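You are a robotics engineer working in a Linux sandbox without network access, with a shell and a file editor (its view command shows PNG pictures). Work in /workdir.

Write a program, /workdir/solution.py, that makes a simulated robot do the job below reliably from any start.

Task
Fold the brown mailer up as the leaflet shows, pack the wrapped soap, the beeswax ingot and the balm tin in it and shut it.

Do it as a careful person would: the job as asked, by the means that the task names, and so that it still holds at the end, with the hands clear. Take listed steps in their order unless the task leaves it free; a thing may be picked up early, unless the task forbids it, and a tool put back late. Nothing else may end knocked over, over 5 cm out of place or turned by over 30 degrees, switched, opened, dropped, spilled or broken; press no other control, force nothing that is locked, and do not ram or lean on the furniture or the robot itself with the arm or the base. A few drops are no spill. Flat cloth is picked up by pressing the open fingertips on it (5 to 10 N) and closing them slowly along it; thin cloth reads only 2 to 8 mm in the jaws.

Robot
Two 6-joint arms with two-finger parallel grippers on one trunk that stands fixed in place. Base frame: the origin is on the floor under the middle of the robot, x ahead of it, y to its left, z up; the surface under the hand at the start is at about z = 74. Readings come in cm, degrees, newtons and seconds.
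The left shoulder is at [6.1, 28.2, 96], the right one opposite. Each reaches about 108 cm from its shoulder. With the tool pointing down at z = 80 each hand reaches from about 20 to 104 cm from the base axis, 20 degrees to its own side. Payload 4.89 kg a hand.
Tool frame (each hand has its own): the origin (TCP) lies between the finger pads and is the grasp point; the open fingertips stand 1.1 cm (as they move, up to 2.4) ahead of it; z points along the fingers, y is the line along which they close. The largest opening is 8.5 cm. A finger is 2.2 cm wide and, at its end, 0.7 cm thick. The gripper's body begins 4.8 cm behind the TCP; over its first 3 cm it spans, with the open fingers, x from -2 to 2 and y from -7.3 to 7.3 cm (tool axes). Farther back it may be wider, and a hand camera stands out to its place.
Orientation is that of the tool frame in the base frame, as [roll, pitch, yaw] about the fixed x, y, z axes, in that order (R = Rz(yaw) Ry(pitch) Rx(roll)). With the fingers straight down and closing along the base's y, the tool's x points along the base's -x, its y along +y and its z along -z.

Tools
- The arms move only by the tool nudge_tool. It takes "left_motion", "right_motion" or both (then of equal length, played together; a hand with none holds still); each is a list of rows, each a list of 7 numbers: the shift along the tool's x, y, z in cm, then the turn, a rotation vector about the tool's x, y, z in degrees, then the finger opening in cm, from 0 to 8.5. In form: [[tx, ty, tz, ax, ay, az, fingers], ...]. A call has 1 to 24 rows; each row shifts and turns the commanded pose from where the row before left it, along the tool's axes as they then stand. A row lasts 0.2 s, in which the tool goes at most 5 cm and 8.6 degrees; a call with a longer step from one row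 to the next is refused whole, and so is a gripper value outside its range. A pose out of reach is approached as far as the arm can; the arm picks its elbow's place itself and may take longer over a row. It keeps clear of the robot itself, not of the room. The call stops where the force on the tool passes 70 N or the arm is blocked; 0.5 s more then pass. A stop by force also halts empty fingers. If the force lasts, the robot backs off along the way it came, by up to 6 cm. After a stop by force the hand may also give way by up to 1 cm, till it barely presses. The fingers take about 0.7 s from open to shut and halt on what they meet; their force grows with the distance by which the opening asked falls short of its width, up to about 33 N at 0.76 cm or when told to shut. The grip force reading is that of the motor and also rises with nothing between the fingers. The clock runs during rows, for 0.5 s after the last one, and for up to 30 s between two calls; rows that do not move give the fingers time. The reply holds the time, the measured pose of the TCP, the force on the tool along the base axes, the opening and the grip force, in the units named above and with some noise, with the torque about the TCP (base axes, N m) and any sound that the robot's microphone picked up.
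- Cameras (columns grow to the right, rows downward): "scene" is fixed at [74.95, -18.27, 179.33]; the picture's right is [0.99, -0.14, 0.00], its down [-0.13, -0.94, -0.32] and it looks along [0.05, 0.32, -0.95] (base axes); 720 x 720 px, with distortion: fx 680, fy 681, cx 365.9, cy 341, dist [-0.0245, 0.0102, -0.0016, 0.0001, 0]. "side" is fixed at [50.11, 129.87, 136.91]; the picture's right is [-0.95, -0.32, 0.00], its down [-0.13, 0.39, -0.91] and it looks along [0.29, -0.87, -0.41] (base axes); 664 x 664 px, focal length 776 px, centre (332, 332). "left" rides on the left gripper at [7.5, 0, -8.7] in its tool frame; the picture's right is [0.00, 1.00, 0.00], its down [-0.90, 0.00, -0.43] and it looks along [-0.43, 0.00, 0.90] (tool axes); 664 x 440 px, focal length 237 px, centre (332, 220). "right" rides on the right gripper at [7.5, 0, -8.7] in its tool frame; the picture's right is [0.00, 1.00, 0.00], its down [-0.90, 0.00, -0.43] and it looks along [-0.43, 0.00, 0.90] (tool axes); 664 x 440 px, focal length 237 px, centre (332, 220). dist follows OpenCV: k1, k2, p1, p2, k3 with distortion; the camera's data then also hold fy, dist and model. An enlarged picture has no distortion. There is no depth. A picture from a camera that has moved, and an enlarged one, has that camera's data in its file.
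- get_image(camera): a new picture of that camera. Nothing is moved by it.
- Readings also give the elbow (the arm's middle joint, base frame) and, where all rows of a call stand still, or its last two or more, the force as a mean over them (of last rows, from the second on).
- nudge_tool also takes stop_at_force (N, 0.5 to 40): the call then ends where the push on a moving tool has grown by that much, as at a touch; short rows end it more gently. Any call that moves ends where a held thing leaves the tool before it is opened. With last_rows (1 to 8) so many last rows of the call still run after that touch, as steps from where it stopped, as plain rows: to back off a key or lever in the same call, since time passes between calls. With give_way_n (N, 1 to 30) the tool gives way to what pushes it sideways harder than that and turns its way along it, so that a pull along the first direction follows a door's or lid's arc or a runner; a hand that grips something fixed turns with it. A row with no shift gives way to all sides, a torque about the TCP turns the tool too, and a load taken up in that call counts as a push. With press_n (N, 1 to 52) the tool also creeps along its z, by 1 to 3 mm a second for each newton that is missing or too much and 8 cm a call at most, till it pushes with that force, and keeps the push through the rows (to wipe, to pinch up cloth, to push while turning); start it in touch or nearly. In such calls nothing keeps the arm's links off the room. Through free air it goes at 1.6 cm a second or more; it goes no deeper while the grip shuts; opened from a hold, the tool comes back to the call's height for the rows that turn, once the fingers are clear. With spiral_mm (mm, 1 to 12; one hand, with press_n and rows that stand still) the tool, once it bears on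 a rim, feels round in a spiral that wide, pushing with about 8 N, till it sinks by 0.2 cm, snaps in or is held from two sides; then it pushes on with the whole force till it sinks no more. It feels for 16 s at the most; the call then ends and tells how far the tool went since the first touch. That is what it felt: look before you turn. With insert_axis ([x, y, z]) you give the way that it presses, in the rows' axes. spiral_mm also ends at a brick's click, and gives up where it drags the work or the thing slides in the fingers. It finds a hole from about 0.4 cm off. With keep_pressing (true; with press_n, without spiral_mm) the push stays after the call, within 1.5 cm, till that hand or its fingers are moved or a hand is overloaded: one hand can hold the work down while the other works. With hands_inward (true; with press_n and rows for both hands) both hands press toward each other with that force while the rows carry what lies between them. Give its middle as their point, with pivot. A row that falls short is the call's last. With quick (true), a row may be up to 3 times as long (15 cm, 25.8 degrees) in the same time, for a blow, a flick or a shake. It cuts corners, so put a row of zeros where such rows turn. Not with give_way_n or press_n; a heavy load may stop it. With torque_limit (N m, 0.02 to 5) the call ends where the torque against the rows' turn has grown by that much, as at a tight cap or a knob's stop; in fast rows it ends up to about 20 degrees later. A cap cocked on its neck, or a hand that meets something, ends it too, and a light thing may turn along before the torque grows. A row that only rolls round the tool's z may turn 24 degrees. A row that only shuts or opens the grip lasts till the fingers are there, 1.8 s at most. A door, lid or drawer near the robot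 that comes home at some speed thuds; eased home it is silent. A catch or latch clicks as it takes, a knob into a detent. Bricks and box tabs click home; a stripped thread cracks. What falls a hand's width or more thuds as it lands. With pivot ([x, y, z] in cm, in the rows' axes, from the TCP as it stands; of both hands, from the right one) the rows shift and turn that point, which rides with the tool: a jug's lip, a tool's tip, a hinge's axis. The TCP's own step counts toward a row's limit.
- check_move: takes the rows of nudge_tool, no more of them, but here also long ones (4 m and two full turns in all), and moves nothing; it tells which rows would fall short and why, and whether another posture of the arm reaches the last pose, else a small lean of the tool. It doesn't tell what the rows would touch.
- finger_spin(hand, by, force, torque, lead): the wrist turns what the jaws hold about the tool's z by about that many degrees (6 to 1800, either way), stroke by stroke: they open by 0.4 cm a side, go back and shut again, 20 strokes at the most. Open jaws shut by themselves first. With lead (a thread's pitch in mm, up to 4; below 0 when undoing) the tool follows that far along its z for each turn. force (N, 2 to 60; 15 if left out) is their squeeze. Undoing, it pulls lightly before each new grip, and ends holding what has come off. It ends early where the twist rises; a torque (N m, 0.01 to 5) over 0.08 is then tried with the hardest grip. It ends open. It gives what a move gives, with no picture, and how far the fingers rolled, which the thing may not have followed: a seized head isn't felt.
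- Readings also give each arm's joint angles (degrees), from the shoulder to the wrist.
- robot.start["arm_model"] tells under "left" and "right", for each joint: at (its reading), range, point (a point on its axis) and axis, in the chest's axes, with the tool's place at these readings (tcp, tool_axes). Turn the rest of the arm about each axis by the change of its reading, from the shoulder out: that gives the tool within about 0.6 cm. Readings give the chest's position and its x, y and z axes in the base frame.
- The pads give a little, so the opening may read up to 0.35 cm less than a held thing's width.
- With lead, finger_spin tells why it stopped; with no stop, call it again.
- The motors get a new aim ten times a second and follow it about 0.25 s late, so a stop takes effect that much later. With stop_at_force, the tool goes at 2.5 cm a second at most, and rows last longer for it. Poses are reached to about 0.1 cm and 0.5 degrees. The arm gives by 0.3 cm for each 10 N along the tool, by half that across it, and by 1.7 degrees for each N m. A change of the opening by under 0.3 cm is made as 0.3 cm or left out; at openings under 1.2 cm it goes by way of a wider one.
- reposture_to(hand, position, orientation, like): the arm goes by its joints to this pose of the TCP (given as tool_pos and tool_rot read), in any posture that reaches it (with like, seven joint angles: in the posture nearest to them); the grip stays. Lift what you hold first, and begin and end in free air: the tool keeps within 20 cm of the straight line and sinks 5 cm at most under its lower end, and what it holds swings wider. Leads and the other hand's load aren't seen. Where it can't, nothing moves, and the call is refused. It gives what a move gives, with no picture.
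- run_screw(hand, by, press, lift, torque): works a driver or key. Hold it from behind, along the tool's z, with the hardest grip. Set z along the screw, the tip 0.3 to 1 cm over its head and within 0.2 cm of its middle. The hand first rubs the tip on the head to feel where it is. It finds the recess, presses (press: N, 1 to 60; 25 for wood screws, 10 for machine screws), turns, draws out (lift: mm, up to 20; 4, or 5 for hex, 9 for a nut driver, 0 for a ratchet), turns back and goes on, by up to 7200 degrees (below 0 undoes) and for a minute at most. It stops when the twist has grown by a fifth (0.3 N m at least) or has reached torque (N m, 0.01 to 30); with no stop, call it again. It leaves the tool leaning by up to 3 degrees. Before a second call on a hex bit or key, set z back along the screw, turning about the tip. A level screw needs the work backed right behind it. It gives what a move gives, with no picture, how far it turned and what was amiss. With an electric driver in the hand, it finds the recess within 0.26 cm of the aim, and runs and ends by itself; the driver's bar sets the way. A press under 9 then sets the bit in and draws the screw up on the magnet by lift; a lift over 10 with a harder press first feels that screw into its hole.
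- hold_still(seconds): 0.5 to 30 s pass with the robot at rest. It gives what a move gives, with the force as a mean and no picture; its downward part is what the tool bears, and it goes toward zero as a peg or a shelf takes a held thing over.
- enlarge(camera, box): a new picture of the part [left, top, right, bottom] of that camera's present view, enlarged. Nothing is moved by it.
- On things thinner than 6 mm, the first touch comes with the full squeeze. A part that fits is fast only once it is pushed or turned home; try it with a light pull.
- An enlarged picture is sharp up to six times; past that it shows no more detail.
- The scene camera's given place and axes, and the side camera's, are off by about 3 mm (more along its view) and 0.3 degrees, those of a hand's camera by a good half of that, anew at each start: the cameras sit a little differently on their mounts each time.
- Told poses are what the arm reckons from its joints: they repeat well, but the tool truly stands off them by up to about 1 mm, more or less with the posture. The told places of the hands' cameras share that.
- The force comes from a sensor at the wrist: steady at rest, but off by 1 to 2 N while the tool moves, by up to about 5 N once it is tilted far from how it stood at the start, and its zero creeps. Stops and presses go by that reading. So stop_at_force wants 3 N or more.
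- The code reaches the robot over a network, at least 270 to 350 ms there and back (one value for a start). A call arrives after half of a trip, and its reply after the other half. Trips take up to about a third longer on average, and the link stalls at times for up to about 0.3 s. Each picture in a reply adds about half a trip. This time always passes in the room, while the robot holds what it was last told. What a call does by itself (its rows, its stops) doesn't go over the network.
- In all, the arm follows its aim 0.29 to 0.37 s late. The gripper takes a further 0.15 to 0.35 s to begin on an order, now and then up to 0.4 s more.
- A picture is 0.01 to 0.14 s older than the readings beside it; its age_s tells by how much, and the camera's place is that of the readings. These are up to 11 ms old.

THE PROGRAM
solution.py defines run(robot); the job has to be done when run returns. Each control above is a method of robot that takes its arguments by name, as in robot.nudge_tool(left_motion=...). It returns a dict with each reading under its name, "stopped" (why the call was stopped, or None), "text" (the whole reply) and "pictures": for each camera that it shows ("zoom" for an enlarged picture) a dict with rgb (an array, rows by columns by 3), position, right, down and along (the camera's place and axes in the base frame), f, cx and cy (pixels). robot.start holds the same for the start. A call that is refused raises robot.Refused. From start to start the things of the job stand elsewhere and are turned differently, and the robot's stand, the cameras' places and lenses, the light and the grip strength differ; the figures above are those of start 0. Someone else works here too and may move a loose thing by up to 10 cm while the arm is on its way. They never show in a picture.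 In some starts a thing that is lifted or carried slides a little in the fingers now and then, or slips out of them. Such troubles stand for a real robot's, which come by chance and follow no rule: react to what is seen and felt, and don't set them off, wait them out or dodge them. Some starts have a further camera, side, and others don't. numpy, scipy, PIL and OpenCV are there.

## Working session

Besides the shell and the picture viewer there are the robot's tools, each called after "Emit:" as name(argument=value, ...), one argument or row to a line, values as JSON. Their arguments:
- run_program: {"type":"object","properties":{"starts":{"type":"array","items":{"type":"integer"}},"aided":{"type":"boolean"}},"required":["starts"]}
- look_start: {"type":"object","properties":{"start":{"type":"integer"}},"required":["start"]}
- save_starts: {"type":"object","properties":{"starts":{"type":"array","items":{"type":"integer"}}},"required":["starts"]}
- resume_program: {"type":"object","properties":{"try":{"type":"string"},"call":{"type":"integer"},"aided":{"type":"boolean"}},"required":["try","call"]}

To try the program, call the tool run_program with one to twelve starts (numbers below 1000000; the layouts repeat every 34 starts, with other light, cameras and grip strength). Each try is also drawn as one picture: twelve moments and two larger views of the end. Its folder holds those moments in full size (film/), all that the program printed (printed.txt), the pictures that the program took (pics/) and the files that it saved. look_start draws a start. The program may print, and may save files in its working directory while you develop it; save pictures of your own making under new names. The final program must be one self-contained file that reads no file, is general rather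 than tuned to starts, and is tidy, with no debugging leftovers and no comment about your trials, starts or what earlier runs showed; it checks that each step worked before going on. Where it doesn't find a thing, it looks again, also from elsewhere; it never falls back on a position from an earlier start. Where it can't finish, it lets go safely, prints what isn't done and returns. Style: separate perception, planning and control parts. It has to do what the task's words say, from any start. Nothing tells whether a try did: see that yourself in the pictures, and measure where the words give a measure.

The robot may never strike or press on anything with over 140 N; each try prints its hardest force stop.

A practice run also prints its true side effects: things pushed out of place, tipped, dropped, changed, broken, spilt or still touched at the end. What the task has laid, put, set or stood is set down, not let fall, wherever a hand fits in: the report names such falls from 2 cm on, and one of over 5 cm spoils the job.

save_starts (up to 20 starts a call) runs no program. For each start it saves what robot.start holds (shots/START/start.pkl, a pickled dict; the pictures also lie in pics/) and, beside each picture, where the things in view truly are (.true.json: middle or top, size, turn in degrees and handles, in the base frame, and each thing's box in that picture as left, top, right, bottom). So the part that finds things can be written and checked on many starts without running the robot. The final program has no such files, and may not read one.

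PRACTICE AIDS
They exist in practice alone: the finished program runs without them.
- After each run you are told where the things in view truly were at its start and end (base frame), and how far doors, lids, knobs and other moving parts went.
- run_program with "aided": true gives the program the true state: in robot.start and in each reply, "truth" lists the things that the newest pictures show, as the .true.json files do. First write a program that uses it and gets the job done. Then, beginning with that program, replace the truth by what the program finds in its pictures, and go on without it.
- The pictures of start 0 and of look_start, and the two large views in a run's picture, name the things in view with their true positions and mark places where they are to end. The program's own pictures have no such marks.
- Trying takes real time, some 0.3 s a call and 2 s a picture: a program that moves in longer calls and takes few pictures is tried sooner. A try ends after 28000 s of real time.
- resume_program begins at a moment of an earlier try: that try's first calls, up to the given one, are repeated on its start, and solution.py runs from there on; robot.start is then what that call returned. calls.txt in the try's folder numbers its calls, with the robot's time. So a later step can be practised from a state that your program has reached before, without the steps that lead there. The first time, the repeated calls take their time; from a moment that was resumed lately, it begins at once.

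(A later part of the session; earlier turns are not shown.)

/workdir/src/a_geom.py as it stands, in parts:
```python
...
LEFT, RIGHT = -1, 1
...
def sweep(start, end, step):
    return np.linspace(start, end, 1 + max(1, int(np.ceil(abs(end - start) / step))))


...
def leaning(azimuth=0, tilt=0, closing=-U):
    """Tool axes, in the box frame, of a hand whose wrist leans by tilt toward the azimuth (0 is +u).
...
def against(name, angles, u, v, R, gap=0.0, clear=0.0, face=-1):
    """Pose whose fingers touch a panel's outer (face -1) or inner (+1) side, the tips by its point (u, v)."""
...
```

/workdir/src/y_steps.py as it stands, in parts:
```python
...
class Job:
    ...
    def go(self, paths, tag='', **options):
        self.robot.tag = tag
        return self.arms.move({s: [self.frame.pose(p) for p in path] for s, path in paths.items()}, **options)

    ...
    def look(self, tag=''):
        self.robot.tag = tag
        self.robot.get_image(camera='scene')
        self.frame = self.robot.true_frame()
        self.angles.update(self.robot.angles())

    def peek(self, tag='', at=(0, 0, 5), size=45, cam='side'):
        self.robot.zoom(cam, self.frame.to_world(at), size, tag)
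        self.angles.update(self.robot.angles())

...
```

```bash
cd /workdir; cat src/b_ctrl.py src/x_dev.py src/y_steps.py src/z_run.py; echo ------; cat src/e9.py; echo -----; cat src/e12.py; echo -----; cat src/e13.py
```

```text
# ============================================================================
# Control
# ============================================================================

class Failure(Exception):
    """A step could not be done."""


class Arms:
    """Moves both hands through absolute poses, keeping account of what was commanded."""

    MAX_ROWS = 24
    TOUCH, GRIP_EMPTY = "as much as was asked", "held thing left the tool"

    def __init__(self, robot):
        self.robot, self.reading = robot, robot.start
        self.commanded = {s: self.measured(s)._replace(gap=float(np.clip(self.gap(s), 0, OPEN))) for s in SIDES}

    def gap(self, side):
        return self.reading[HAND[side] + "_finger_gap"]

    def force(self, side):
        return np.array(self.reading[HAND[side] + "_contact_force"])

    def measured(self, side):
        R = Rotation.from_euler("xyz", self.reading[HAND[side] + "_tool_rot"], degrees=True).as_matrix()
        return Pose(np.array(self.reading[HAND[side] + "_tool_pos"], float), R, self.gap(side))

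    def move(self, paths, speed=4.5, turn=8.0, **options):
        """Play the paths ({side: poses}) together. True if a touch that was asked for ended them."""
        steps = self._steps(paths, speed, turn)
        while steps:
            stopped = self._play(steps[:self.MAX_ROWS], options)
            if not stopped:
                steps = steps[self.MAX_ROWS:]
            elif self.TOUCH in stopped:
                return True
            elif self.GRIP_EMPTY in stopped:
                # Fingers that were pressed apart on the card spring together as they lift: go on from here.
                row = int(re.search(r"row (\d+)", stopped).group(1))
                rest = steps[min(row, len(steps)) - 1:]
                steps = self._steps({s: [step[s] for step in rest] for s in paths}, speed, turn)
            else:
                raise Failure("the arm was stopped: " + stopped)
        return False

    def _steps(self, paths, speed, turn):
        steps, now = [], {s: self.commanded[s] for s in paths}
        for i in range(max(map(len, paths.values()))):
            goal = {s: path[min(i, len(path) - 1)] for s, path in paths.items()}
            need = max(max(np.linalg.norm(goal[s].p - now[s].p) / speed,
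                           np.linalg.norm(turn_between(now[s].R, goal[s].R)) / turn) for s in paths)
            count = max(1, int(np.ceil(need - 1e-6)))
            steps += [{s: blend(now[s], goal[s], k / count) for s in paths} for k in range(1, count + 1)]
            now = goal
        return steps

    def _play(self, steps, options):
        tracks = {s: [self.commanded[s]] + [step[s] for step in steps] for s in steps[0]}
        rows = {HAND[s] + "_motion": [[*map(float, a.R.T @ (b.p - a.p)), *map(float, turn_between(a.R, b.R)),
                                       float(np.clip(b.gap, 0, OPEN))] for a, b in zip(track, track[1:])]
                for s, track in tracks.items()}
        self.reading = self.robot.nudge_tool(**rows, **options)
        stopped = self.reading["stopped"]
        for s, track in tracks.items():
            if not stopped:
                self.commanded[s] = track[-1]
            elif self.TOUCH in stopped:
                self.commanded[s] = self._nearest(track, self.measured(s).p)
            else:
                self.commanded[s] = self.measured(s)._replace(gap=track[0].gap)
        if "out of reach" in self.reading["text"]:
            raise Failure("a pose was out of reach")
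        return stopped

    @staticmethod
    def _nearest(track, point):
        options = []
        for a, b in zip(track, track[1:]):
            step = b.p - a.p
            options.append(blend(a, b, np.clip((point - a.p) @ step / (step @ step + 1e-12), 0, 1)))
        return min(options, key=lambda pose: np.linalg.norm(pose.p - point))


# ---- development only ----
import time
np.set_printoptions(precision=2, suppress=True, linewidth=200)
_LOG=open('log.txt','w')
def log(*a): print(*a,file=_LOG,flush=True)
TRUE={'front wall':'front','back wall':'back','lid':'lid','tuck flap':'flap'}
for _s in SIDES:
    for _k,_n in (('front ear','front ear'),('back ear','back ear'),('outer wall','outer'),('wall top','top'),('inner wall','inner'),('lid wing','wing')): TRUE[HAND[_s]+' '+_k]=(_n,_s)
def short(k): return k if isinstance(k,str) else 'LR'[k[1]>0]+k[0].replace('front ','f').replace('back ','b')
class Spy:
    """wraps the robot: logs calls, gathers truth"""
    def __init__(s,r):
        s._r=r; s.start=r.start; s.Refused=r.Refused; s.n=0; s.T={}; s.fresh={}; s.note(r.start); s.tag=''; s.job=None; s.cams={}
    def note(s,r):
        if r.get('truth'):
            s.fresh={t['name']:t for t in r['truth']}; s.T.update(s.fresh)
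    def angles(s,src=None):
        return {TRUE[k[13:]]:t['now'] for k,t in (src or s.fresh).items() if k[13:] in TRUE and 'now' in t}
    def __getattr__(s,name):
        def call(**kw):
            r=getattr(s._r,name)(**kw); s.n+=1; s.note(r)
            o=f'[{s.n}] {s.tag}'; s.tag=''
            if name in ('get_image','enlarge'):
                m=s.fresh.get('brown mailer')
                o+=f" LOOK {kw['camera']} {m and (m['centre'],m['yaw'],m['tilt'])} "+' '.join(f'{short(k)}={v}' for k,v in s.angles().items() if abs(v)>0.6) if r.get('truth') else f" LOOK {kw['camera']}"
            elif name=='nudge_tool':
                st=r['stopped'] or ''
                o+=f" t={r['clock']} {'TOUCH' if 'as much as was asked' in st else st}"
                f=getattr(s.job,'frame',None) or Frame(0,0,0,0)
                for h in ('left','right'):
                    F=np.array(r[h+'_contact_force'])
                    if h+'_motion' in kw or np.linalg.norm(F)>4:
                        R=Rotation.from_euler('xyz',r[h+'_tool_rot'],degrees=True).as_matrix(); g=r[h+'_finger_gap']
                        o+=f" | {h[0]} {f.to_local(tip_of(Pose(np.array(r[h+'_tool_pos']),R,g)))} F{np.round(F@f.R,1)} g{g} p{r[h+'_joint angles'][0]:.0f}"
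                ex=[l for l in r['text'].split('\n') if not l.startswith(('left_','right_','clock','chest','stopped')) and 'joints allow' not in l]
                if ex: o+=' '+str(ex)
            else: o+=' '+name+' '+r['text'][:600]
            log(o)
            return r
        return call
    def true_frame(s):
        m=s.T['brown mailer']; ref={'':(0,0),' front wall':(0,-6.4),' back wall':(0,6.4),' left outer wall':(-10.32,0),' right outer wall':(10.32,0)}
        A=[];Q=[]
        for k,v in ref.items():
            t=s.fresh.get('brown mailer'+k)
            if t: A.append(v); Q.append((t.get('pivot') or t['centre'])[:2])
        yaw=m['yaw']; c=complex(*m['centre'][:2])
        if len(A)>=3:
            A=np.array(A)@[1,1j]; Q=np.array(Q)@[1,1j]; y2=np.degrees(np.angle(((Q-Q.mean())*np.conj(A-A.mean())).sum()))
            yaw=yaw+np.clip(wrap(y2-yaw),-0.5,0.5); c=Q.mean()-np.exp(1j*np.radians(yaw))*A.mean()
        return Frame(c.real,c.imag,74.0,yaw)
    def zoom(s,cam,P,size,tag=''):
        if cam not in s.cams: s.cams[cam]=(s.start.get('pictures') or {}).get(cam) or s.get_image(camera=cam)['pictures'][cam]
        c=s.cams[cam]; d=np.asarray(P)-c['position']; z=d@c['along']
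        x=c['f']*(d@c['right'])/z+c['cx']; y=c['f']*(d@c['down'])/z+c['cy']; r=c['f']*size/z/2
        H,W=c['rgb'].shape[:2]; x=np.clip(x,r,W-r); y=np.clip(y,r,H-r); s.tag=tag
        return s.enlarge(camera=cam,box=[int(x-r),int(y-r),int(x+r),int(y+r)])


STIFFNESS = 22.0  # N per cm that a hand is told to go into what it presses on
AHEAD = Frame(0, 0, 0, -90)


class Job:
    def __init__(self, robot):
        self.robot, self.arms = robot, Arms(robot)
        self.table, self.edge = 74.0, 57.0
        self.angles = {}
        self.frame = None

    # -- moves in the box frame
    def go(self, paths, tag='', **options):
        self.robot.tag = tag
        return self.arms.move({s: [self.frame.pose(p) for p in path] for s, path in paths.items()}, **options)

    def at(self, side):
        return self.frame.local_pose(self.arms.commanded[side])

    def raised(self, pose, height):
        return shifted(pose, UP * max(0, height - tip_of(pose)[2]))

    def over(self, side, pose, height):
        """Path up to that height, across and down to the pose."""
        return [self.raised(self.at(side), height), self.raised(pose, height), pose]

    def hold(self, side, u, v, R, gap, height, force=25):
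        spot = standing_at(u, v, CARD, R, gap)
        self.go({side: self.over(side, shifted(spot, UP * 1.2), height)}, 'to hold')
        self.go({side: [shifted(spot, -UP * force / STIFFNESS)]}, 'hold', speed=0.5)

    def look(self, tag=''):
        self.robot.tag = tag
        self.robot.get_image(camera='scene')
        self.frame = self.robot.true_frame()
        self.angles.update(self.robot.angles())

    def peek(self, tag='', at=(0, 0, 5), size=45, cam='side'):
        self.robot.zoom(cam, self.frame.to_world(at), size, tag)
        self.angles.update(self.robot.angles())

    # -- steps
    def place(self, goal):
        f = self.frame
        way = 1 if wrap(f.yaw - goal.yaw) < -25 else -1
        R = leaning()
        notch = lambda s, clear, z: standing_at(s * (15.75 + PAD_THICKNESS + clear), s * way * (6.45 + PAD_HALF_WIDTH + clear), z, R)
        self.go({s: self.over(s, notch(s, 1.5, 2), 15) for s in SIDES}, 'to cage')
        self.go({s: [notch(s, 1.5, -0.25), notch(s, 1.5, -0.25), notch(s, 0.2, -0.25), notch(s, 0.2, -0.25)] for s in SIDES}, 'cage', speed=0.7)
        way_points = [Frame(*(f.origin + k * (goal.origin - f.origin)), f.yaw + k * wrap(goal.yaw - f.yaw)) for k in np.linspace(0, 1, 13)[1:]]
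        self.robot.tag = 'carry'
        self.arms.move({s: [w.pose(notch(s, 0.2, -0.25)) for w in way_points + [goal]] for s in SIDES}, speed=1.0, turn=3)
        self.frame = goal
        self.go({s: [notch(s, 1.0, -0.1), notch(s, 1.0, 4), notch(s, 4, 14)] for s in SIDES}, 'uncage', speed=2.5)

    def back_wall(self, overs=(128, 134, 138)):
        R = leaning(180, 50, -V)
        seesaw = lambda z: standing_at(3, -10.8, z, leaning(-30, 20))
        under = lambda u, z: standing_at(u, 27.7, z, R)
        self.go({RIGHT: self.over(RIGHT, seesaw(1.2), 8), LEFT: self.over(LEFT, under(-12, 1.5), 8)}, 'to seesaw')
        self.go({RIGHT: [seesaw(-1.3)] * 2}, 'seesaw', speed=0.4)
        self.go({LEFT: [under(-7.0, 1.5)]}, 'under', speed=1.5)
        self.go({RIGHT: [seesaw(1)]}, 'let down', speed=0.4)
        self.hold(RIGHT, 2, 1, leaning(-45, 20), 0, 3)
        self.look('held')
        path = lambda a: against('flap', {'back': a, 'lid': 9}, -7.0, 27.7, R)
        self.go({LEFT: [path(a) for a in [*sweep(4, 75, 6), *sweep(69, 25, 7)]]}, 'break back')
        self.look('back broken')
        self.hold(RIGHT, 20, 1.3, leaning(0, 15, -V), OPEN, 3, 35)
        self.look('held')
        a = 25
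        for over in overs:
            self.go({LEFT: [path(a) for a in sweep(a, over, 6)] + [path(over)] * 2}, 'fold back')
            self.peek('back over', (0, 0, 10), 50)
            a = over
        self.go({LEFT: [path(a) for a in sweep(over, 68, 6)]}, 'ease')
        self.peek('back free', (0, 0, 10), 50)
        self.go({LEFT: [shifted(self.at(LEFT), (-14, 2, 0))], RIGHT: [self.raised(self.at(RIGHT), 8)]}, 'away')

    def front_wall(self, over=143):
        R = leaning(-40, 55)
        path = lambda a: against('front', {'front': a}, 2.8, -11.6, R)
        start = path(-12)
        self.go({LEFT: [tip_at((-22, -2, 14), leaning(180, 30))],
                 RIGHT: [tip_at((18, -14, 10), leaning(-20, 35)), shifted(start, (0, -3.5, 7)), shifted(start, (0, -3.5, 0)), start]}, 'under front')
        self.hold(LEFT, -7.5, 1, leaning(180, 45), 0, 0, 28)
        self.go({RIGHT: [path(a) for a in sweep(-12, 45, 7)]}, 'break front')
        self.look('front broken')
        self.go({RIGHT: [path(a) for a in sweep(45, over, 7)] + [path(over)] * 2}, f'fold front {over}')
        self.peek('front over')
        self.go({RIGHT: [path(a) for a in sweep(over, 70, 7)]}, 'ease')
        self.peek('front free')
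        self.go({RIGHT: [shifted(self.at(RIGHT), (2, -3, 3)), shifted(self.at(RIGHT), (14, -3, 12))],
                 LEFT: [self.raised(self.at(LEFT), 3), tip_at((-20, -2, 12), leaning(180, 30))]})

    def hold_floor(self, side, u, v, force=35, height=12):
        self.hold(side, u, v, leaning(-90, 8), OPEN, height, force)

    def ear(self, s, ear, over=150):
        way, azimuths = (-1, (-35, -22, -10, 12)) if ear == 'front ear' else (1, (38, 8, -18, -28))
        walls = {'front': 79, 'back': 78}
        path = lambda a: against((ear, s), {**walls, (ear, s): a}, s * 14.3, way * 9.6,
                                 from_side(s, np.interp(a, (-15, 25, 70, 150), azimuths), 59))
        first = self.angles.get((ear, s), 0) - 14
        start = path(first)
        self.go({s: [shifted(start, (s * 7, way * 1, 3)), shifted(start, (s * 3, way * 0.5, 0.5)), start]}, f'to {ear}')
        self.go({s: [path(a) for a in sweep(first, over, 10)] + [path(over)] * 2}, 'fold ear')
        self.peek('ear over', (s * 8, 0, 4), 30)
        self.go({s: [path(a) for a in sweep(over, 65, 12)] + [shifted(path(65), (s * 8, 0, 3))]}, 'ease')
        self.peek('ear free', (s * 8, 0, 4), 30)

    def ears(self, s):
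        self.go({s: [self.raised(self.at(s), 10), tip_at((s * 24, -9, 10), from_side(s, -20, 40))]}, 'out')
        self.hold_floor(-s, -s * 2, 0)
        self.look('held')
        self.ear(s, 'front ear')
        self.ear(s, 'back ear')
        self.go({-s: [self.raised(self.at(-s), 12)]}, 'lift')

    def side_wall(self, s):
        edge = self.frame.to_local([self.edge, self.frame.to_world([s * 23, 0, 0])[1], 74])[1]
        v0 = edge - 0.3 - (finger_points(0) @ from_side(s, -20, 60)[1]).max()
        path = lambda a: lifting(s, a, v0)
        start = path(-4)
        self.go({s: self.over(s, shifted(start, (s * 3.5, -0.5, 0)), 6) + [start]}, 'under strip')
        self.go({s: [path(a) for a in sweep(-4, 90, 6)]}, 'lift strip')
        self.peek('strip up', (s * 8, 0, 6), 30)
        self.go({s: [path(a) for a in sweep(90, 42, 8)] + [shifted(path(42), (s * 3, 0, 0))]}, 'ease strip')
        self.look('strip free')


def lifting(s, a, v0):
    return against(('inner', s), {('outer', s): a}, s * np.interp(a, (5, 25), (23.0, 22.6)), v0 + np.interp(a, (13, 30), (0, 0.6)),
                   from_side(s, np.interp(a, (25, 80), (-20, -12)), np.interp(a, (25, 84), (60, 28))))


def rolling(s, b):
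    """Open hand whose inner finger has turned the inner wall by b while the other comes down outside."""
    angles = {('outer', s): np.interp(b, (-70, -10, 20, 90, 135), (26, 86, 96, 96, 90)), ('top', s): np.clip(b, 0, 90), ('inner', s): max(b - 90, 0)}
    finger = panel_point(('inner', s), angles, s * np.interp(b, (90, 150), (22.6, 22.0)), 0, -0.33)
    tilt = np.interp(b, (-60, 0, 60, 100, 140), (50, 25, 18, 12, 0))
    R = rot(U, 10) @ from_side(s, 0, tilt)
    outward = -s * R[:, 1]
    outside = np.interp(b, (90, 110, 140), (13.5, 12.5, 10.5))
    gap = np.clip((outside - s * finger[0] - 0.33) / cos(tilt), 0, OPEN) if b > 90 else np.interp(b, (-25, 0), (0, OPEN))
    return tip_at(finger + outward * (0.33 + gap / 2), R, gap)


def diagonal(s):
    return leaning(0, 0, rot(UP, s * 45) @ -U)
def run(robot):
    import traceback
    spy=Spy(robot); j=Job(spy); spy.job=j
    try: main(j)
    except Failure as e:
        log('FAIL',e,j.arms.reading['text']); print('FAIL',e); spy.get_image(camera='scene'); spy.get_image(camera='side')
    except Exception as e:
        log(traceback.format_exc()); print('CRASH',repr(e))
------
def main(j):
    r=j.robot; j.frame=r.true_frame()
    for k in range(3):
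        j.place(Frame(60.7,22,74,-90))
        j.look('placed')
        if abs(j.frame.origin[0]-60.7)<.6 and abs(j.frame.yaw+90)<2.5: break
    else: return
    j.back_wall()
    j.look('back done')
    j.front_wall()
    j.look('front done')
    j.ears(LEFT)
    j.ears(RIGHT)
    j.go({LEFT:[tip_at((-24,-6,14),leaning())]})
    j.look('end')
    j.peek('end')
-----
def main(j):
    r=j.robot; j.look('resume'); s=LEFT
    j.go({s: [tip_at((s * 26, -6, 12), from_side(s, -20, 40),0)]}, 'out')
    j.hold(-s,-s*3.5,0,diagonal(-s),7,12,45)
    j.side_wall(s)
    j.go({s:[shifted(rolling(s,-60),(s*2,0,0))]+[rolling(s,b) for b in sweep(-60,-10,4)]},'to middle')
    j.peek('', (s*8,0,6),24)
    for b0,b1 in ((-10,40),(40,70),(70,95),(95,120),(120,145),(145,165),(165,180)):
        if np.linalg.norm(j.arms.force(s))>30: break
        if b0==70: j.go({-s:[j.raised(j.at(-s),10),tip_at((-s*18,-3,12),leaning(),5)]},'holder away')
        j.go({s:[rolling(s,b) for b in sweep(b0,b1,6)]+[rolling(s,b1)]*2},f'push {b1}')
        j.peek('', (s*8,0,6),24)
    j.go({s:[j.at(s)._replace(gap=0)]*4},'squeeze')
    j.peek('', (s*8,0,6),24)
    j.go({s:[j.at(s)._replace(gap=3)]*4+[shifted(j.at(s),(0,0,10),3)]},'release')
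    j.peek('', (s*8,0,6),24)
    j.look()
-----
def main(j):
    r=j.robot; j.look('resume')
    R = leaning(-40, 55)
    path = lambda a: against('front', {'front': a}, 2.8, -11.6, R)
    r.hold_still(seconds=30); r.hold_still(seconds=30)
    j.peek('over')
    j.go({RIGHT: [path(a) for a in sweep(135, 60, 7)]}, 'ease')
    j.peek('front free')
    for k in range(2):
        j.go({RIGHT: [path(a) for a in [*sweep(60,137, 7),*sweep(137, 60, 7)]]}, 'again')
        j.peek('front free')
```

View /workdir/pics/leaf.png

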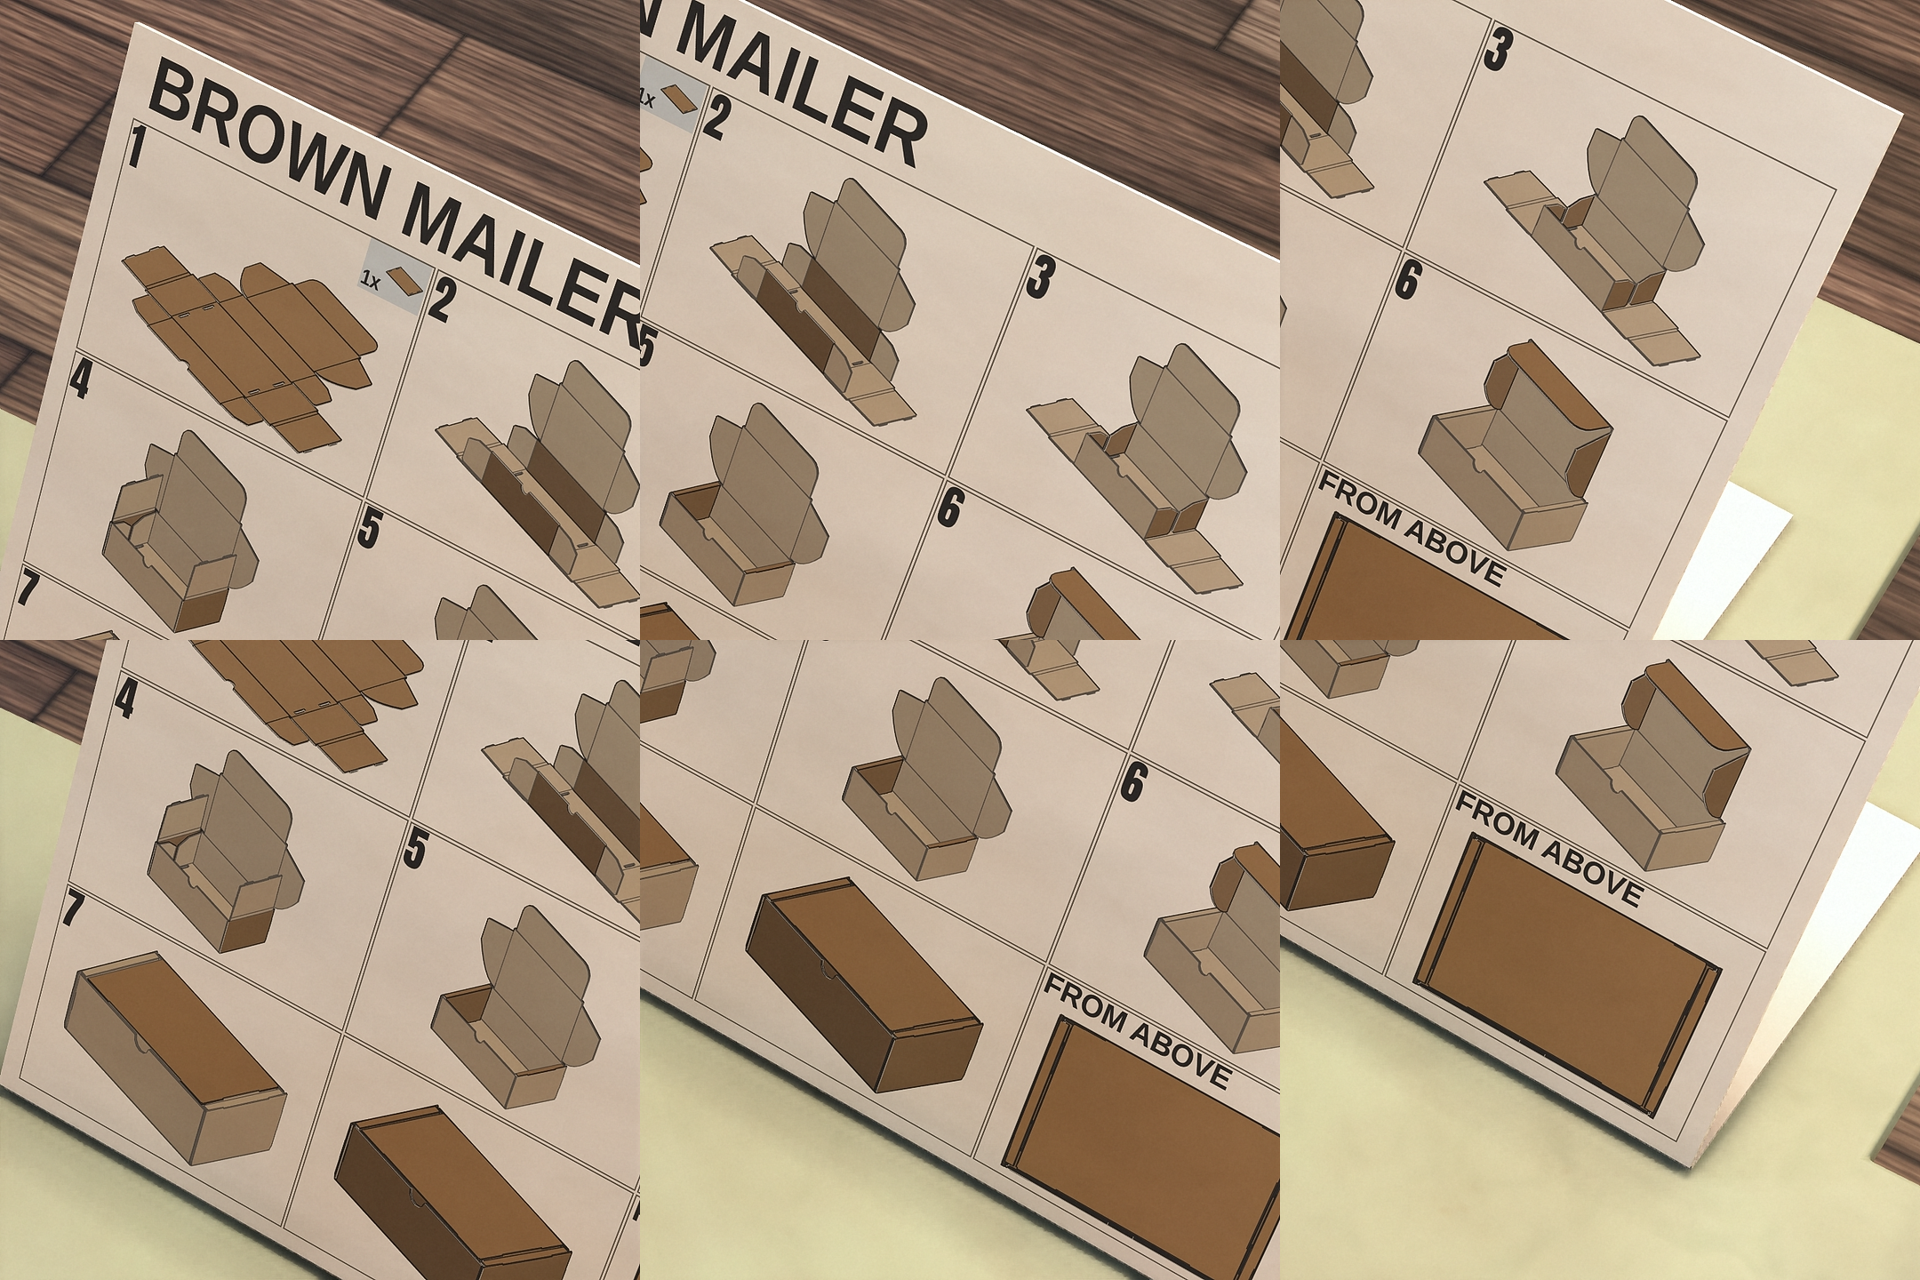

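```bash
cd /workdir; cat > src/e14.py <<'EOF'
def main(j):
    r=j.robot; j.look('resume')
    R = leaning(-40, 55)
    path = lambda a: against('front', {'front': a}, 2.8, -11.6, R)
    a=143
    for secs in (10,20,30,60,120):
        j.go({RIGHT: [path(x) for x in sweep(a,148,7)]}, 'over')
        t=secs
        while t>0:
            r.hold_still(seconds=min(t,30)); t-=30
        j.peek(f'over {secs}')
        j.go({RIGHT: [path(a) for a in sweep(148, 60, 7)]}, 'ease'); a=60
        j.peek('front free')
    for k in range(3):
        r.hold_still(seconds=30)
        j.peek('front free later')
EOF
./mk e14; cat lg; cat mont.py; sed -n 25,40p runs/018_start33/calls.txt | cut -c1-150
```

```text
#!/bin/bash
for r in /workdir/runs/$1*; do echo $r; find $r -name log.txt | xargs tail -n ${2:-+1} | sed 's/ rt=[0-9.]*//; s/brown mailer //g; s/  */ /g' | cut -c1-${3:-220}; done
import sys,glob
from PIL import Image,ImageDraw
def mont(files,out='pics/m.png',cols=4,w=400):
    ims=[Image.open(f).convert('RGB') for f in files]
    cols=min(cols,len(ims)); rows=(len(ims)+cols-1)//cols
    h=max(int(i.height*w/i.width) for i in ims)
    W=Image.new('RGB',(cols*w,rows*h))
    for k,(i,f) in enumerate(zip(ims,files)):
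        i=i.resize((w,int(i.height*w/i.width)),Image.LANCZOS); ImageDraw.Draw(i).text((3,3),f.split('/')[-1][:-4],fill=(255,0,0))
        W.paste(i,((k%cols)*w,(k//cols)*h))
    W.save(out)
if __name__=='__main__':
    run=sorted(glob.glob(f'runs/{sys.argv[1]}*'))[-1]
    fs=[f for f in sorted(glob.glob(run+'/pics/*.png')) if '/000_' not in f]
    sel=sys.argv[2] if len(sys.argv)>2 else ':'
    if ':' in sel: fs=eval(f'fs[{sel}]')
    else: fs=[fs[int(i)] for i in sel.split(',')]
    print(run,[f.split('/')[-1][:-4] for f in fs])
    mont(fs,cols=int(sys.argv[3]) if len(sys.argv)>3 else 4,w=int(sys.argv[4]) if len(sys.argv)>4 else 400)
25 57.4 s nudge_tool
26 57.7 s enlarge
27 59.6 s nudge_tool
28 59.9 s get_image
29 65.7 s nudge_tool
30 68.0 s nudge_tool
31 69.9 s nudge_tool
32 72.8 s nudge_tool
33 73.1 s get_image
34 77.6 s nudge_tool
35 77.9 s enlarge
36 81.4 s nudge_tool
37 81.7 s enlarge
38 84.0 s nudge_tool
39 84.3 s get_image
40 86.2 s nudge_tool
```

Emit:
resume_program(
  try="018_start33",
  call=35,
  aided=true,
)

```text
start 33: the program ran to its end; ended at 460 s after 37 calls; force stops 0; side effects: order box is still touched; picture: runs/023_start33/film.png
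truly, at the start (base frame, cm): brown mailer middle [73.3, 28.8, 74.1], turned -97.0 degrees; wrapped soap middle [89.6, -13.8, 75.8], turned -15.0 degrees; brown mailer inside top [73.7, 28.8, 74.3], turned -97.0 degrees; beeswax ingot middle [87.5, -21.7, 75.7], turned -15.0 degrees; balm tin middle [85.5, -29.7, 75.7], turned -15.0 degrees; brown mailer front wall middle [63.6, 30.0, 74.1], turned to 0.0 degrees (shut 90.0, open 0.0); brown mailer right front ear middle [62.2, 17.2, 74.1], turned to -0.0 degrees (shut 90.0, open 0.0); brown mailer right outer wall middle [71.7, 15.2, 74.1], turned to 0.0 degrees (shut 90.0, open 0.0); brown mailer right wall top middle [71.3, 11.5, 74.1], turned to 0.0 degrees (shut 90.0, open 0.0); brown mailer back wall middle [83.0, 27.7, 74.1], turned to -0.0 degrees (shut 90.0, open 0.0); brown mailer right inner wall middle [70.8, 7.8, 74.1], turned to 0.0 degrees (shut 90.0, open 0.0); brown mailer left front ear middle [65.2, 42.8, 74.1], turned to -0.0 degrees (shut 90.0, open 0.0); brown mailer right back ear middle [81.4, 14.9, 74.1], turned to 0.0 degrees (shut 90.0, open 0.0); brown mailer left outer wall middle [74.9, 42.5, 74.1], turned to 0.0 degrees (shut 90.0, open 0.0); brown mailer left wall top middle [75.3, 46.2, 74.1], turned to 0.0 degrees (shut 90.0, open 0.0); brown mailer left back ear middle [84.4, 40.5, 74.1], turned to 0.0 degrees (shut 90.0, open 0.0)
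truly, at the end (base frame, cm): brown mailer middle [62.4, 22.0, 74.1], turned -87.0 degrees; wrapped soap middle [89.6, -13.8, 75.8], turned -15.0 degrees; brown mailer inside top [62.8, 22.0, 74.3], turned -87.0 degrees; beeswax ingot middle [87.5, -21.7, 75.7], turned -15.0 degrees; balm tin middle [85.5, -29.7, 75.7], turned -15.0 degrees; brown mailer left outer wall middle [61.8, 35.8, 74.2], turned to 0.1 degrees (shut 90.0, open 0.0); brown mailer front wall middle [55.7, 21.7, 77.5], turned to 83.6 degrees (shut 90.0, open 0.0); brown mailer left back ear middle [69.3, 35.2, 77.3], turned to -0.8 degrees (shut 90.0, open 0.0); brown mailer left front ear middle [55.0, 34.6, 77.4], turned to -1.0 degrees (shut 90.0, open 0.0); brown mailer left wall top middle [61.6, 39.5, 74.2], turned to -0.1 degrees (shut 90.0, open 0.0); brown mailer right front ear middle [56.2, 8.8, 77.4], turned to -1.0 degrees (shut 90.0, open 0.0); brown mailer back wall middle [69.9, 22.4, 77.4], turned to 72.4 degrees (shut 90.0, open 0.0); brown mailer left inner wall middle [61.4, 43.2, 74.2], turned to -0.1 degrees (shut 90.0, open 0.0); brown mailer left lid wing middle [72.2, 34.2, 86.7], turned to 0.0 degrees (shut 90.0, open 0.0); brown mailer right outer wall middle [63.1, 8.3, 74.2], turned to 0.0 degrees (shut 90.0, open 0.0); brown mailer lid middle [72.7, 22.5, 86.6], turned to 0.6 degrees (shut 90.0, open 0.0)
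truly, parts that move: brown mailer front wall turns from 90 (shut) to 0 (open) degrees: 0 at the start, 0 to 140.7 on the way, 83.6 at the end; brown mailer right front ear turns from 90 (shut) to 0 (open) degrees: -0 at the start, -12.1 to -0 on the way, -1 at the end; brown mailer right outer wall turns from 90 (shut) to 0 (open) degrees: 0 at the start, 0 to 0.1 on the way, 0 at the end; brown mailer right wall top turns from 90 (shut) to 0 (open) degrees: 0 at the start, 0 to 0 on the way, 0 at the end; brown mailer back wall turns from 90 (shut) to 0 (open) degrees: -0 at the start, -0 to 73 on the way, 72.4 at the end; brown mailer right inner wall turns from 90 (shut) to 0 (open) degrees: 0 at the start, 0 to 0 on the way, 0 at the end; brown mailer left front ear turns from 90 (shut) to 0 (open) degrees: -0 at the start, -12.1 to -0 on the way, -1 at the end; brown mailer right back ear turns from 90 (shut) to 0 (open) degrees: 0 at the start, -1.2 to 0 on the way, -0.9 at the end
```

```bash
cd /workdir; ./lg 023 +1 260 | grep -v hold_still
```

```text
/workdir/runs/023_start33
[1] resume LOOK scene ([61.8, 22.0, 74.1], -90.0, 0) front=135.5 Lfear=-2.2 Lbear=-1.2 Rfear=-2.2 back=73.0 Rbear=-1.2
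[2] over t=79.9 | l [-7.35 0.58 0.59] F[ 2.6 -2.8 31.8] g0.0 p-20 | r [ 2.75 -2.56 3.64] F[-0.6 -7.9 7. ] g0.0 p36
left_tool_pos: [62.49, 31.1, 76.26]
left_tool_rot: [-134.2, 0.4, 177.7]
left_contact_force: [-1.4, -2.4, 31.6]
left_mean force: [-1.68, -2.68, 31.56]
left_ft_torque: [-0.24, 0.14, -0.02]
left_finger_gap: 0.0
left_gripper_force: 24.1
left_joint angles: [-19.9, 37.2, 0.0, 110.6, 126.8, 48.3, -30.4]
left_elbow: [30.4, 50.1, 129.78]
right_tool_pos: [58.09, 17.73, 79.04]
right_tool_rot: [141.0, 42.5, 179.6]
right_contact_force: [-4.5, 0.5, 6.5]
right_mean force: [-5.53, 0.33, 6.4]
right_ft_torque: [-0.06, 0.11, 0.14]
right_finger_gap: 0.0
right_gripper_force: 23.8
right_joint angles: [3
[4] LOOK side ([62.0, 22.0, 74.1], -89.0, 0) front=140.7 Lfear=-12.1 Lbear=-1.2 Rfear=-12.1 back=72.6 Rbear=-1.2
[5] over 10 LOOK side ([62.0, 22.0, 74.1], -89.0, 0) front=140.7 Lfear=-12.1 Lbear=-1.2 Rfear=-12.1 back=72.6 Rbear=-1.2
[6] ease t=95.3 | l [-7.38 0.64 0.57] F[ 2.7 -1.4 32. ] g0.0 p-20 | r [ 2.83 -10.01 3.84] F[0.4 1.2 1.2] g0.0 p40
[7] front free LOOK side ([62.0, 22.0, 74.1], -89.0, 0) front=83.7 Lbear=-1.2 Lfear=-1.1 Rfear=-1.1 back=72.6 lid=1.0
[8] over t=99.5 | l [-7.39 0.65 0.57] F[ 2.6 -0.7 31.4] g0.0 p-20 | r [ 2.8 -2.55 3.59] F[-1.1 -6.4 7. ] g0.0 p36
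left_tool_pos: [62.55, 31.13, 76.28]
left_tool_rot: [-134.3, 0.5, 177.7]
left_contact_force: [0.5, -2.2, 31.2]
left_mean force: [0.17, -2.26, 31.05]
left_ft_torque: [-0.19, 0.11, -0.04]
left_finger_gap: 0.0
left_gripper_force: 24.2
left_joint angles: [-19.9, 37.2, 0.0, 110.5, 126.9, 48.3, -30.5]
left_elbow: [30.38, 50.1, 129.8]
right_tool_pos: [58.09, 17.66, 78.98]
right_tool_rot: [141.0, 42.5, 179.6]
right_contact_force: [-3.5, 1.0, 6.9]
right_mean force: [-4.21, 1.09, 6.77]
right_ft_torque: [-0.06, 0.17, 0.18]
right_finger_gap: 0.0
right_gripper_force: 23.4
right_joint angles: [
[10] over 20 LOOK side ([62.1, 22.0, 74.1], -89.0, 0) front=140.1 Lfear=-11.0 Lbear=-1.2 Rfear=-11.0 back=72.6 Rbear=-1.2
[11] ease t=124.5 | l [-7.4 0.69 0.58] F[ 2.1 0.4 31.6] g0.0 p-20 | r [ 2.84 -10.02 3.85] F[0.6 1. 0.7] g0.0 p40
[12] front free LOOK side ([62.1, 22.0, 74.1], -89.0, 0) front=83.7 Lbear=-1.2 Lfear=-1.0 Rfear=-1.0 back=72.6 lid=0.9
[13] over t=128.7 | l [-7.41 0.69 0.59] F[ 1.9 1.3 30.6] g0.0 p-20 | r [ 2.77 -2.49 3.58] F[-1.2 -6.5 6.1] g0.0 p36
left_tool_pos: [62.58, 31.14, 76.28]
left_tool_rot: [-134.3, 0.6, 177.7]
left_contact_force: [1.4, -1.7, 30.8]
left_mean force: [1.29, -1.85, 30.74]
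left_ft_torque: [-0.22, 0.09, -0.02]
left_finger_gap: 0.0
left_gripper_force: 23.5
left_joint angles: [-19.9, 37.2, 0.0, 110.5, 127.0, 48.3, -30.4]
left_elbow: [30.38, 50.1, 129.8]
right_tool_pos: [58.15, 17.67, 78.98]
right_tool_rot: [141.0, 42.5, 179.6]
right_contact_force: [-3.4, 0.7, 6.3]
right_mean force: [-4.1, 1.06, 6.21]
right_ft_torque: [-0.02, 0.12, 0.19]
right_finger_gap: 0.0
right_gripper_force: 24.7
right_joint angles: [3
[15] over 30 LOOK side ([62.2, 22.0, 74.1], -88.0, 0) front=139.6 Lfear=-10.0 Lbear=-1.1 Rfear=-10.0 back=72.6 Rbear=-1.1
[16] ease t=163.7 | l [-7.42 0.72 0.59] F[ 2. 0.8 30.8] g0.0 p-20 | r [ 2.84 -10.04 3.82] F[1.1 0.8 1.4] g0.0 p40
[17] front free LOOK side ([62.2, 22.0, 74.1], -88.0, 0) front=83.7 Lbear=-1.1 Lfear=-1.1 Rfear=-1.1 back=72.6 lid=0.9
[18] over t=167.8 | l [-7.42 0.72 0.59] F[ 1.7 2.1 30.5] g0.0 p-20 | r [ 2.78 -2.43 3.52] F[-0.2 -6.3 6.8] g0.0 p36
left_tool_pos: [62.59, 31.16, 76.28]
left_tool_rot: [-134.3, 0.6, 177.7]
left_contact_force: [1.8, -1.5, 30.8]
left_mean force: [1.69, -1.46, 30.63]
left_ft_torque: [-0.2, 0.11, -0.04]
left_finger_gap: 0.0
left_gripper_force: 23.6
left_joint angles: [-19.9, 37.2, 0.0, 110.5, 127.0, 48.3, -30.4]
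left_elbow: [30.38, 50.1, 129.8]
right_tool_pos: [58.11, 17.69, 78.92]
right_tool_rot: [141.0, 42.5, 179.6]
right_contact_force: [-3.4, 0.9, 6.3]
right_mean force: [-4.0, 1.18, 6.29]
right_ft_torque: [-0.06, 0.12, 0.11]
right_finger_gap: 0.0
right_gripper_force: 23.6
right_joint angles: [35
left_tool_pos: [62.59, 31.16, 76.28]
left_tool_rot: [-134.3, 0.6, 177.7]
left_contact_force: [1.5, -1.1, 30.6]
left_mean force: [1.7, -1.28, 30.61]
left_ft_torque: [-0.23, 0.08, 0.0]
left_finger_gap: 0.0
left_gripper_force: 24.2
left_joint angles: [-19.9, 37.2, 0.0, 110.5, 127.0, 48.3, -30.4]
left_elbow: [30.38, 50.1, 129.8]
right_tool_pos: [58.13, 17.67, 78.92]
right_tool_rot: [141.0, 42.5, 179.6]
right_contact_force: [-3.1, 0.5, 6.3]
right_mean force: [-3.33, 0.71, 6.33]
right_ft_torque: [-0.07, 0.09, 0.08]
right_finger_gap: 0.0
right_gripper_force: 23.7
right_joint angles: [35.
[21] over 60 LOOK side ([62.3, 22.0, 74.1], -88.0, 0) front=139.2 Lfear=-9.6 Lbear=-1.1 Rfear=-9.6 back=72.5 Rbear=-1.0
[22] ease t=233.8 | l [-7.44 0.73 0.59] F[ 1.1 1.2 31.2] g0.0 p-20 | r [ 2.85 -10.02 3.83] F[0.6 1. 1.2] g0.0 p40
[23] front free LOOK side ([62.3, 22.0, 74.1], -88.0, 0) front=83.7 Lbear=-1.0 Lfear=-1.0 Rfear=-1.0 back=72.5 lid=0.8
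[24] over t=238.0 | l [-7.44 0.73 0.59] F[ 1.2 1.4 30.8] g0.0 p-20 | r [ 2.76 -2.49 3.55] F[-2.7 -5.3 5.6] g0.0 p36
left_tool_pos: [62.6, 31.16, 76.28]
left_tool_rot: [-134.3, 0.6, 177.7]
left_contact_force: [1.9, -1.6, 30.3]
left_mean force: [1.9, -1.37, 30.6]
left_ft_torque: [-0.25, 0.1, -0.02]
left_finger_gap: 0.0
left_gripper_force: 24.0
left_joint angles: [-19.9, 37.2, 0.0, 110.5, 127.0, 48.3, -30.4]
left_elbow: [30.38, 50.1, 129.8]
right_tool_pos: [58.11, 17.71, 78.93]
right_tool_rot: [141.0, 42.5, 179.7]
right_contact_force: [-3.1, 2.1, 5.8]
right_mean force: [-3.71, 2.31, 5.67]
right_ft_torque: [-0.12, 0.15, 0.14]
right_finger_gap: 0.0
right_gripper_force: 24.3
right_joint angles: [35.5
left_tool_pos: [62.6, 31.16, 76.28]
left_tool_rot: [-134.3, 0.6, 177.7]
left_contact_force: [1.7, -1.2, 30.9]
left_mean force: [1.93, -1.36, 30.54]
left_ft_torque: [-0.2, 0.08, -0.01]
left_finger_gap: 0.0
left_gripper_force: 24.3
left_joint angles: [-19.9, 37.2, 0.0, 110.5, 127.0, 48.3, -30.4]
left_elbow: [30.38, 50.1, 129.8]
right_tool_pos: [58.13, 17.69, 78.93]
right_tool_rot: [141.0, 42.5, 179.6]
right_contact_force: [-2.9, 1.5, 5.5]
right_mean force: [-3.08, 1.55, 5.68]
right_ft_torque: [-0.09, 0.11, 0.11]
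right_finger_gap: 0.0
right_gripper_force: 23.9
right_joint angles: [35
left_tool_pos: [62.6, 31.17, 76.28]
left_tool_rot: [-134.3, 0.6, 177.7]
left_contact_force: [1.8, -1.0, 30.3]
left_mean force: [1.88, -1.12, 30.64]
left_ft_torque: [-0.27, 0.11, -0.02]
left_finger_gap: 0.0
left_gripper_force: 24.3
left_joint angles: [-19.9, 37.2, 0.0, 110.5, 127.0, 48.3, -30.4]
left_elbow: [30.38, 50.1, 129.8]
right_tool_pos: [58.15, 17.67, 78.94]
right_tool_rot: [141.0, 42.5, 179.6]
right_contact_force: [-2.6, 0.6, 6.0]
right_mean force: [-2.65, 0.91, 5.75]
right_ft_torque: [-0.1, 0.13, 0.12]
right_finger_gap: 0.0
right_gripper_force: 24.3
right_joint angles: [35
left_tool_pos: [62.59, 31.17, 76.28]
left_tool_rot: [-134.3, 0.6, 177.7]
left_contact_force: [1.9, -0.4, 30.6]
left_mean force: [1.74, -0.95, 30.61]
left_ft_torque: [-0.26, 0.13, -0.05]
left_finger_gap: 0.0
left_gripper_force: 23.9
left_joint angles: [-19.9, 37.2, 0.0, 110.5, 127.0, 48.4, -30.4]
left_elbow: [30.38, 50.1, 129.8]
right_tool_pos: [58.16, 17.66, 78.94]
right_tool_rot: [141.1, 42.5, 179.6]
right_contact_force: [-2.5, 0.2, 5.8]
right_mean force: [-2.38, 0.51, 5.81]
right_ft_torque: [-0.08, 0.1, 0.11]
right_finger_gap: 0.0
right_gripper_force: 24.3
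right_joint angles: [3
[29] over 120 LOOK side ([62.4, 22.0, 74.1], -87.0, 0) front=138.0 Lfear=-7.0 Lbear=-0.9 Rfear=-7.0 back=72.4 Rbear=-0.9
[30] ease t=365.3 | l [-7.44 0.73 0.59] F[ 1. 1.4 31.2] g0.0 p-20 | r [ 2.79 -10.02 3.88] F[0.6 0.8 1.2] g0.0 p40
[31] front free LOOK side ([62.4, 22.0, 74.1], -87.0, 0) front=83.7 Lbear=-0.9 Lfear=-1.1 Rfear=-1.1 back=72.4
left_tool_pos: [62.61, 31.19, 76.29]
left_tool_rot: [-134.4, 0.5, 177.7]
left_contact_force: [0.8, -0.9, 30.6]
left_mean force: [1.12, -0.5, 30.89]
left_ft_torque: [-0.2, 0.1, -0.03]
left_finger_gap: 0.0
left_gripper_force: 24.1
left_joint angles: [-20.0, 37.2, 0.0, 110.5, 126.9, 48.4, -30.5]
left_elbow: [30.38, 50.1, 129.8]
right_tool_pos: [50.47, 17.75, 79.28]
right_tool_rot: [141.3, 42.4, 179.6]
right_contact_force: [0.7, -0.9, 1.2]
right_mean force: [0.81, -0.74, 1.13]
right_ft_torque: [-0.08, 0.16, 0.09]
right_finger_gap: 0.0
right_gripper_force: 23.9
right_joint angles: [40.
[33] front free later LOOK side ([62.4, 22.0, 74.1], -87.0, 0) front=83.6 Lbear=-0.9 Lfear=-1.1 Rfear=-1.1 back=72.4
left_tool_pos: [62.6, 31.2, 76.29]
left_tool_rot: [-134.4, 0.5, 177.7]
left_contact_force: [0.9, -0.3, 30.9]
left_mean force: [0.84, -0.23, 30.87]
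left_ft_torque: [-0.22, 0.13, -0.06]
left_finger_gap: 0.0
left_gripper_force: 24.1
left_joint angles: [-20.0, 37.2, 0.0, 110.5, 126.9, 48.4, -30.5]
left_elbow: [30.38, 50.1, 129.8]
right_tool_pos: [50.48, 17.75, 79.28]
right_tool_rot: [141.3, 42.4, 179.6]
right_contact_force: [0.6, -0.6, 1.0]
right_mean force: [0.68, -0.66, 1.18]
right_ft_torque: [-0.1, 0.14, 0.06]
right_finger_gap: 0.0
right_gripper_force: 24.1
right_joint angles: [40.
[35] front free later LOOK side ([62.4, 22.0, 74.1], -87.0, 0) front=83.6 Lbear=-0.9 Lfear=-1.0 Rfear=-1.0 back=72.4
left_tool_pos: [62.6, 31.2, 76.29]
left_tool_rot: [-134.4, 0.5, 177.7]
left_contact_force: [0.7, 0.3, 31.1]
left_mean force: [0.65, 0.0, 30.89]
left_ft_torque: [-0.22, 0.13, -0.06]
left_finger_gap: 0.0
left_gripper_force: 23.4
left_joint angles: [-20.0, 37.2, 0.0, 110.5, 126.9, 48.4, -30.5]
left_elbow: [30.4, 50.1, 129.9]
right_tool_pos: [50.48, 17.75, 79.28]
right_tool_rot: [141.3, 42.4, 179.6]
right_contact_force: [0.4, -0.4, 1.1]
right_mean force: [0.56, -0.61, 1.22]
right_ft_torque: [-0.12, 0.13, 0.02]
right_finger_gap: 0.0
right_gripper_force: 24.3
right_joint angles: [40.5, 
[37] front free later LOOK side ([62.4, 22.0, 74.1], -87.0, 0) front=83.6 Lbear=-0.8 Lfear=-1.0 Rfear=-1.0 back=72.4
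```

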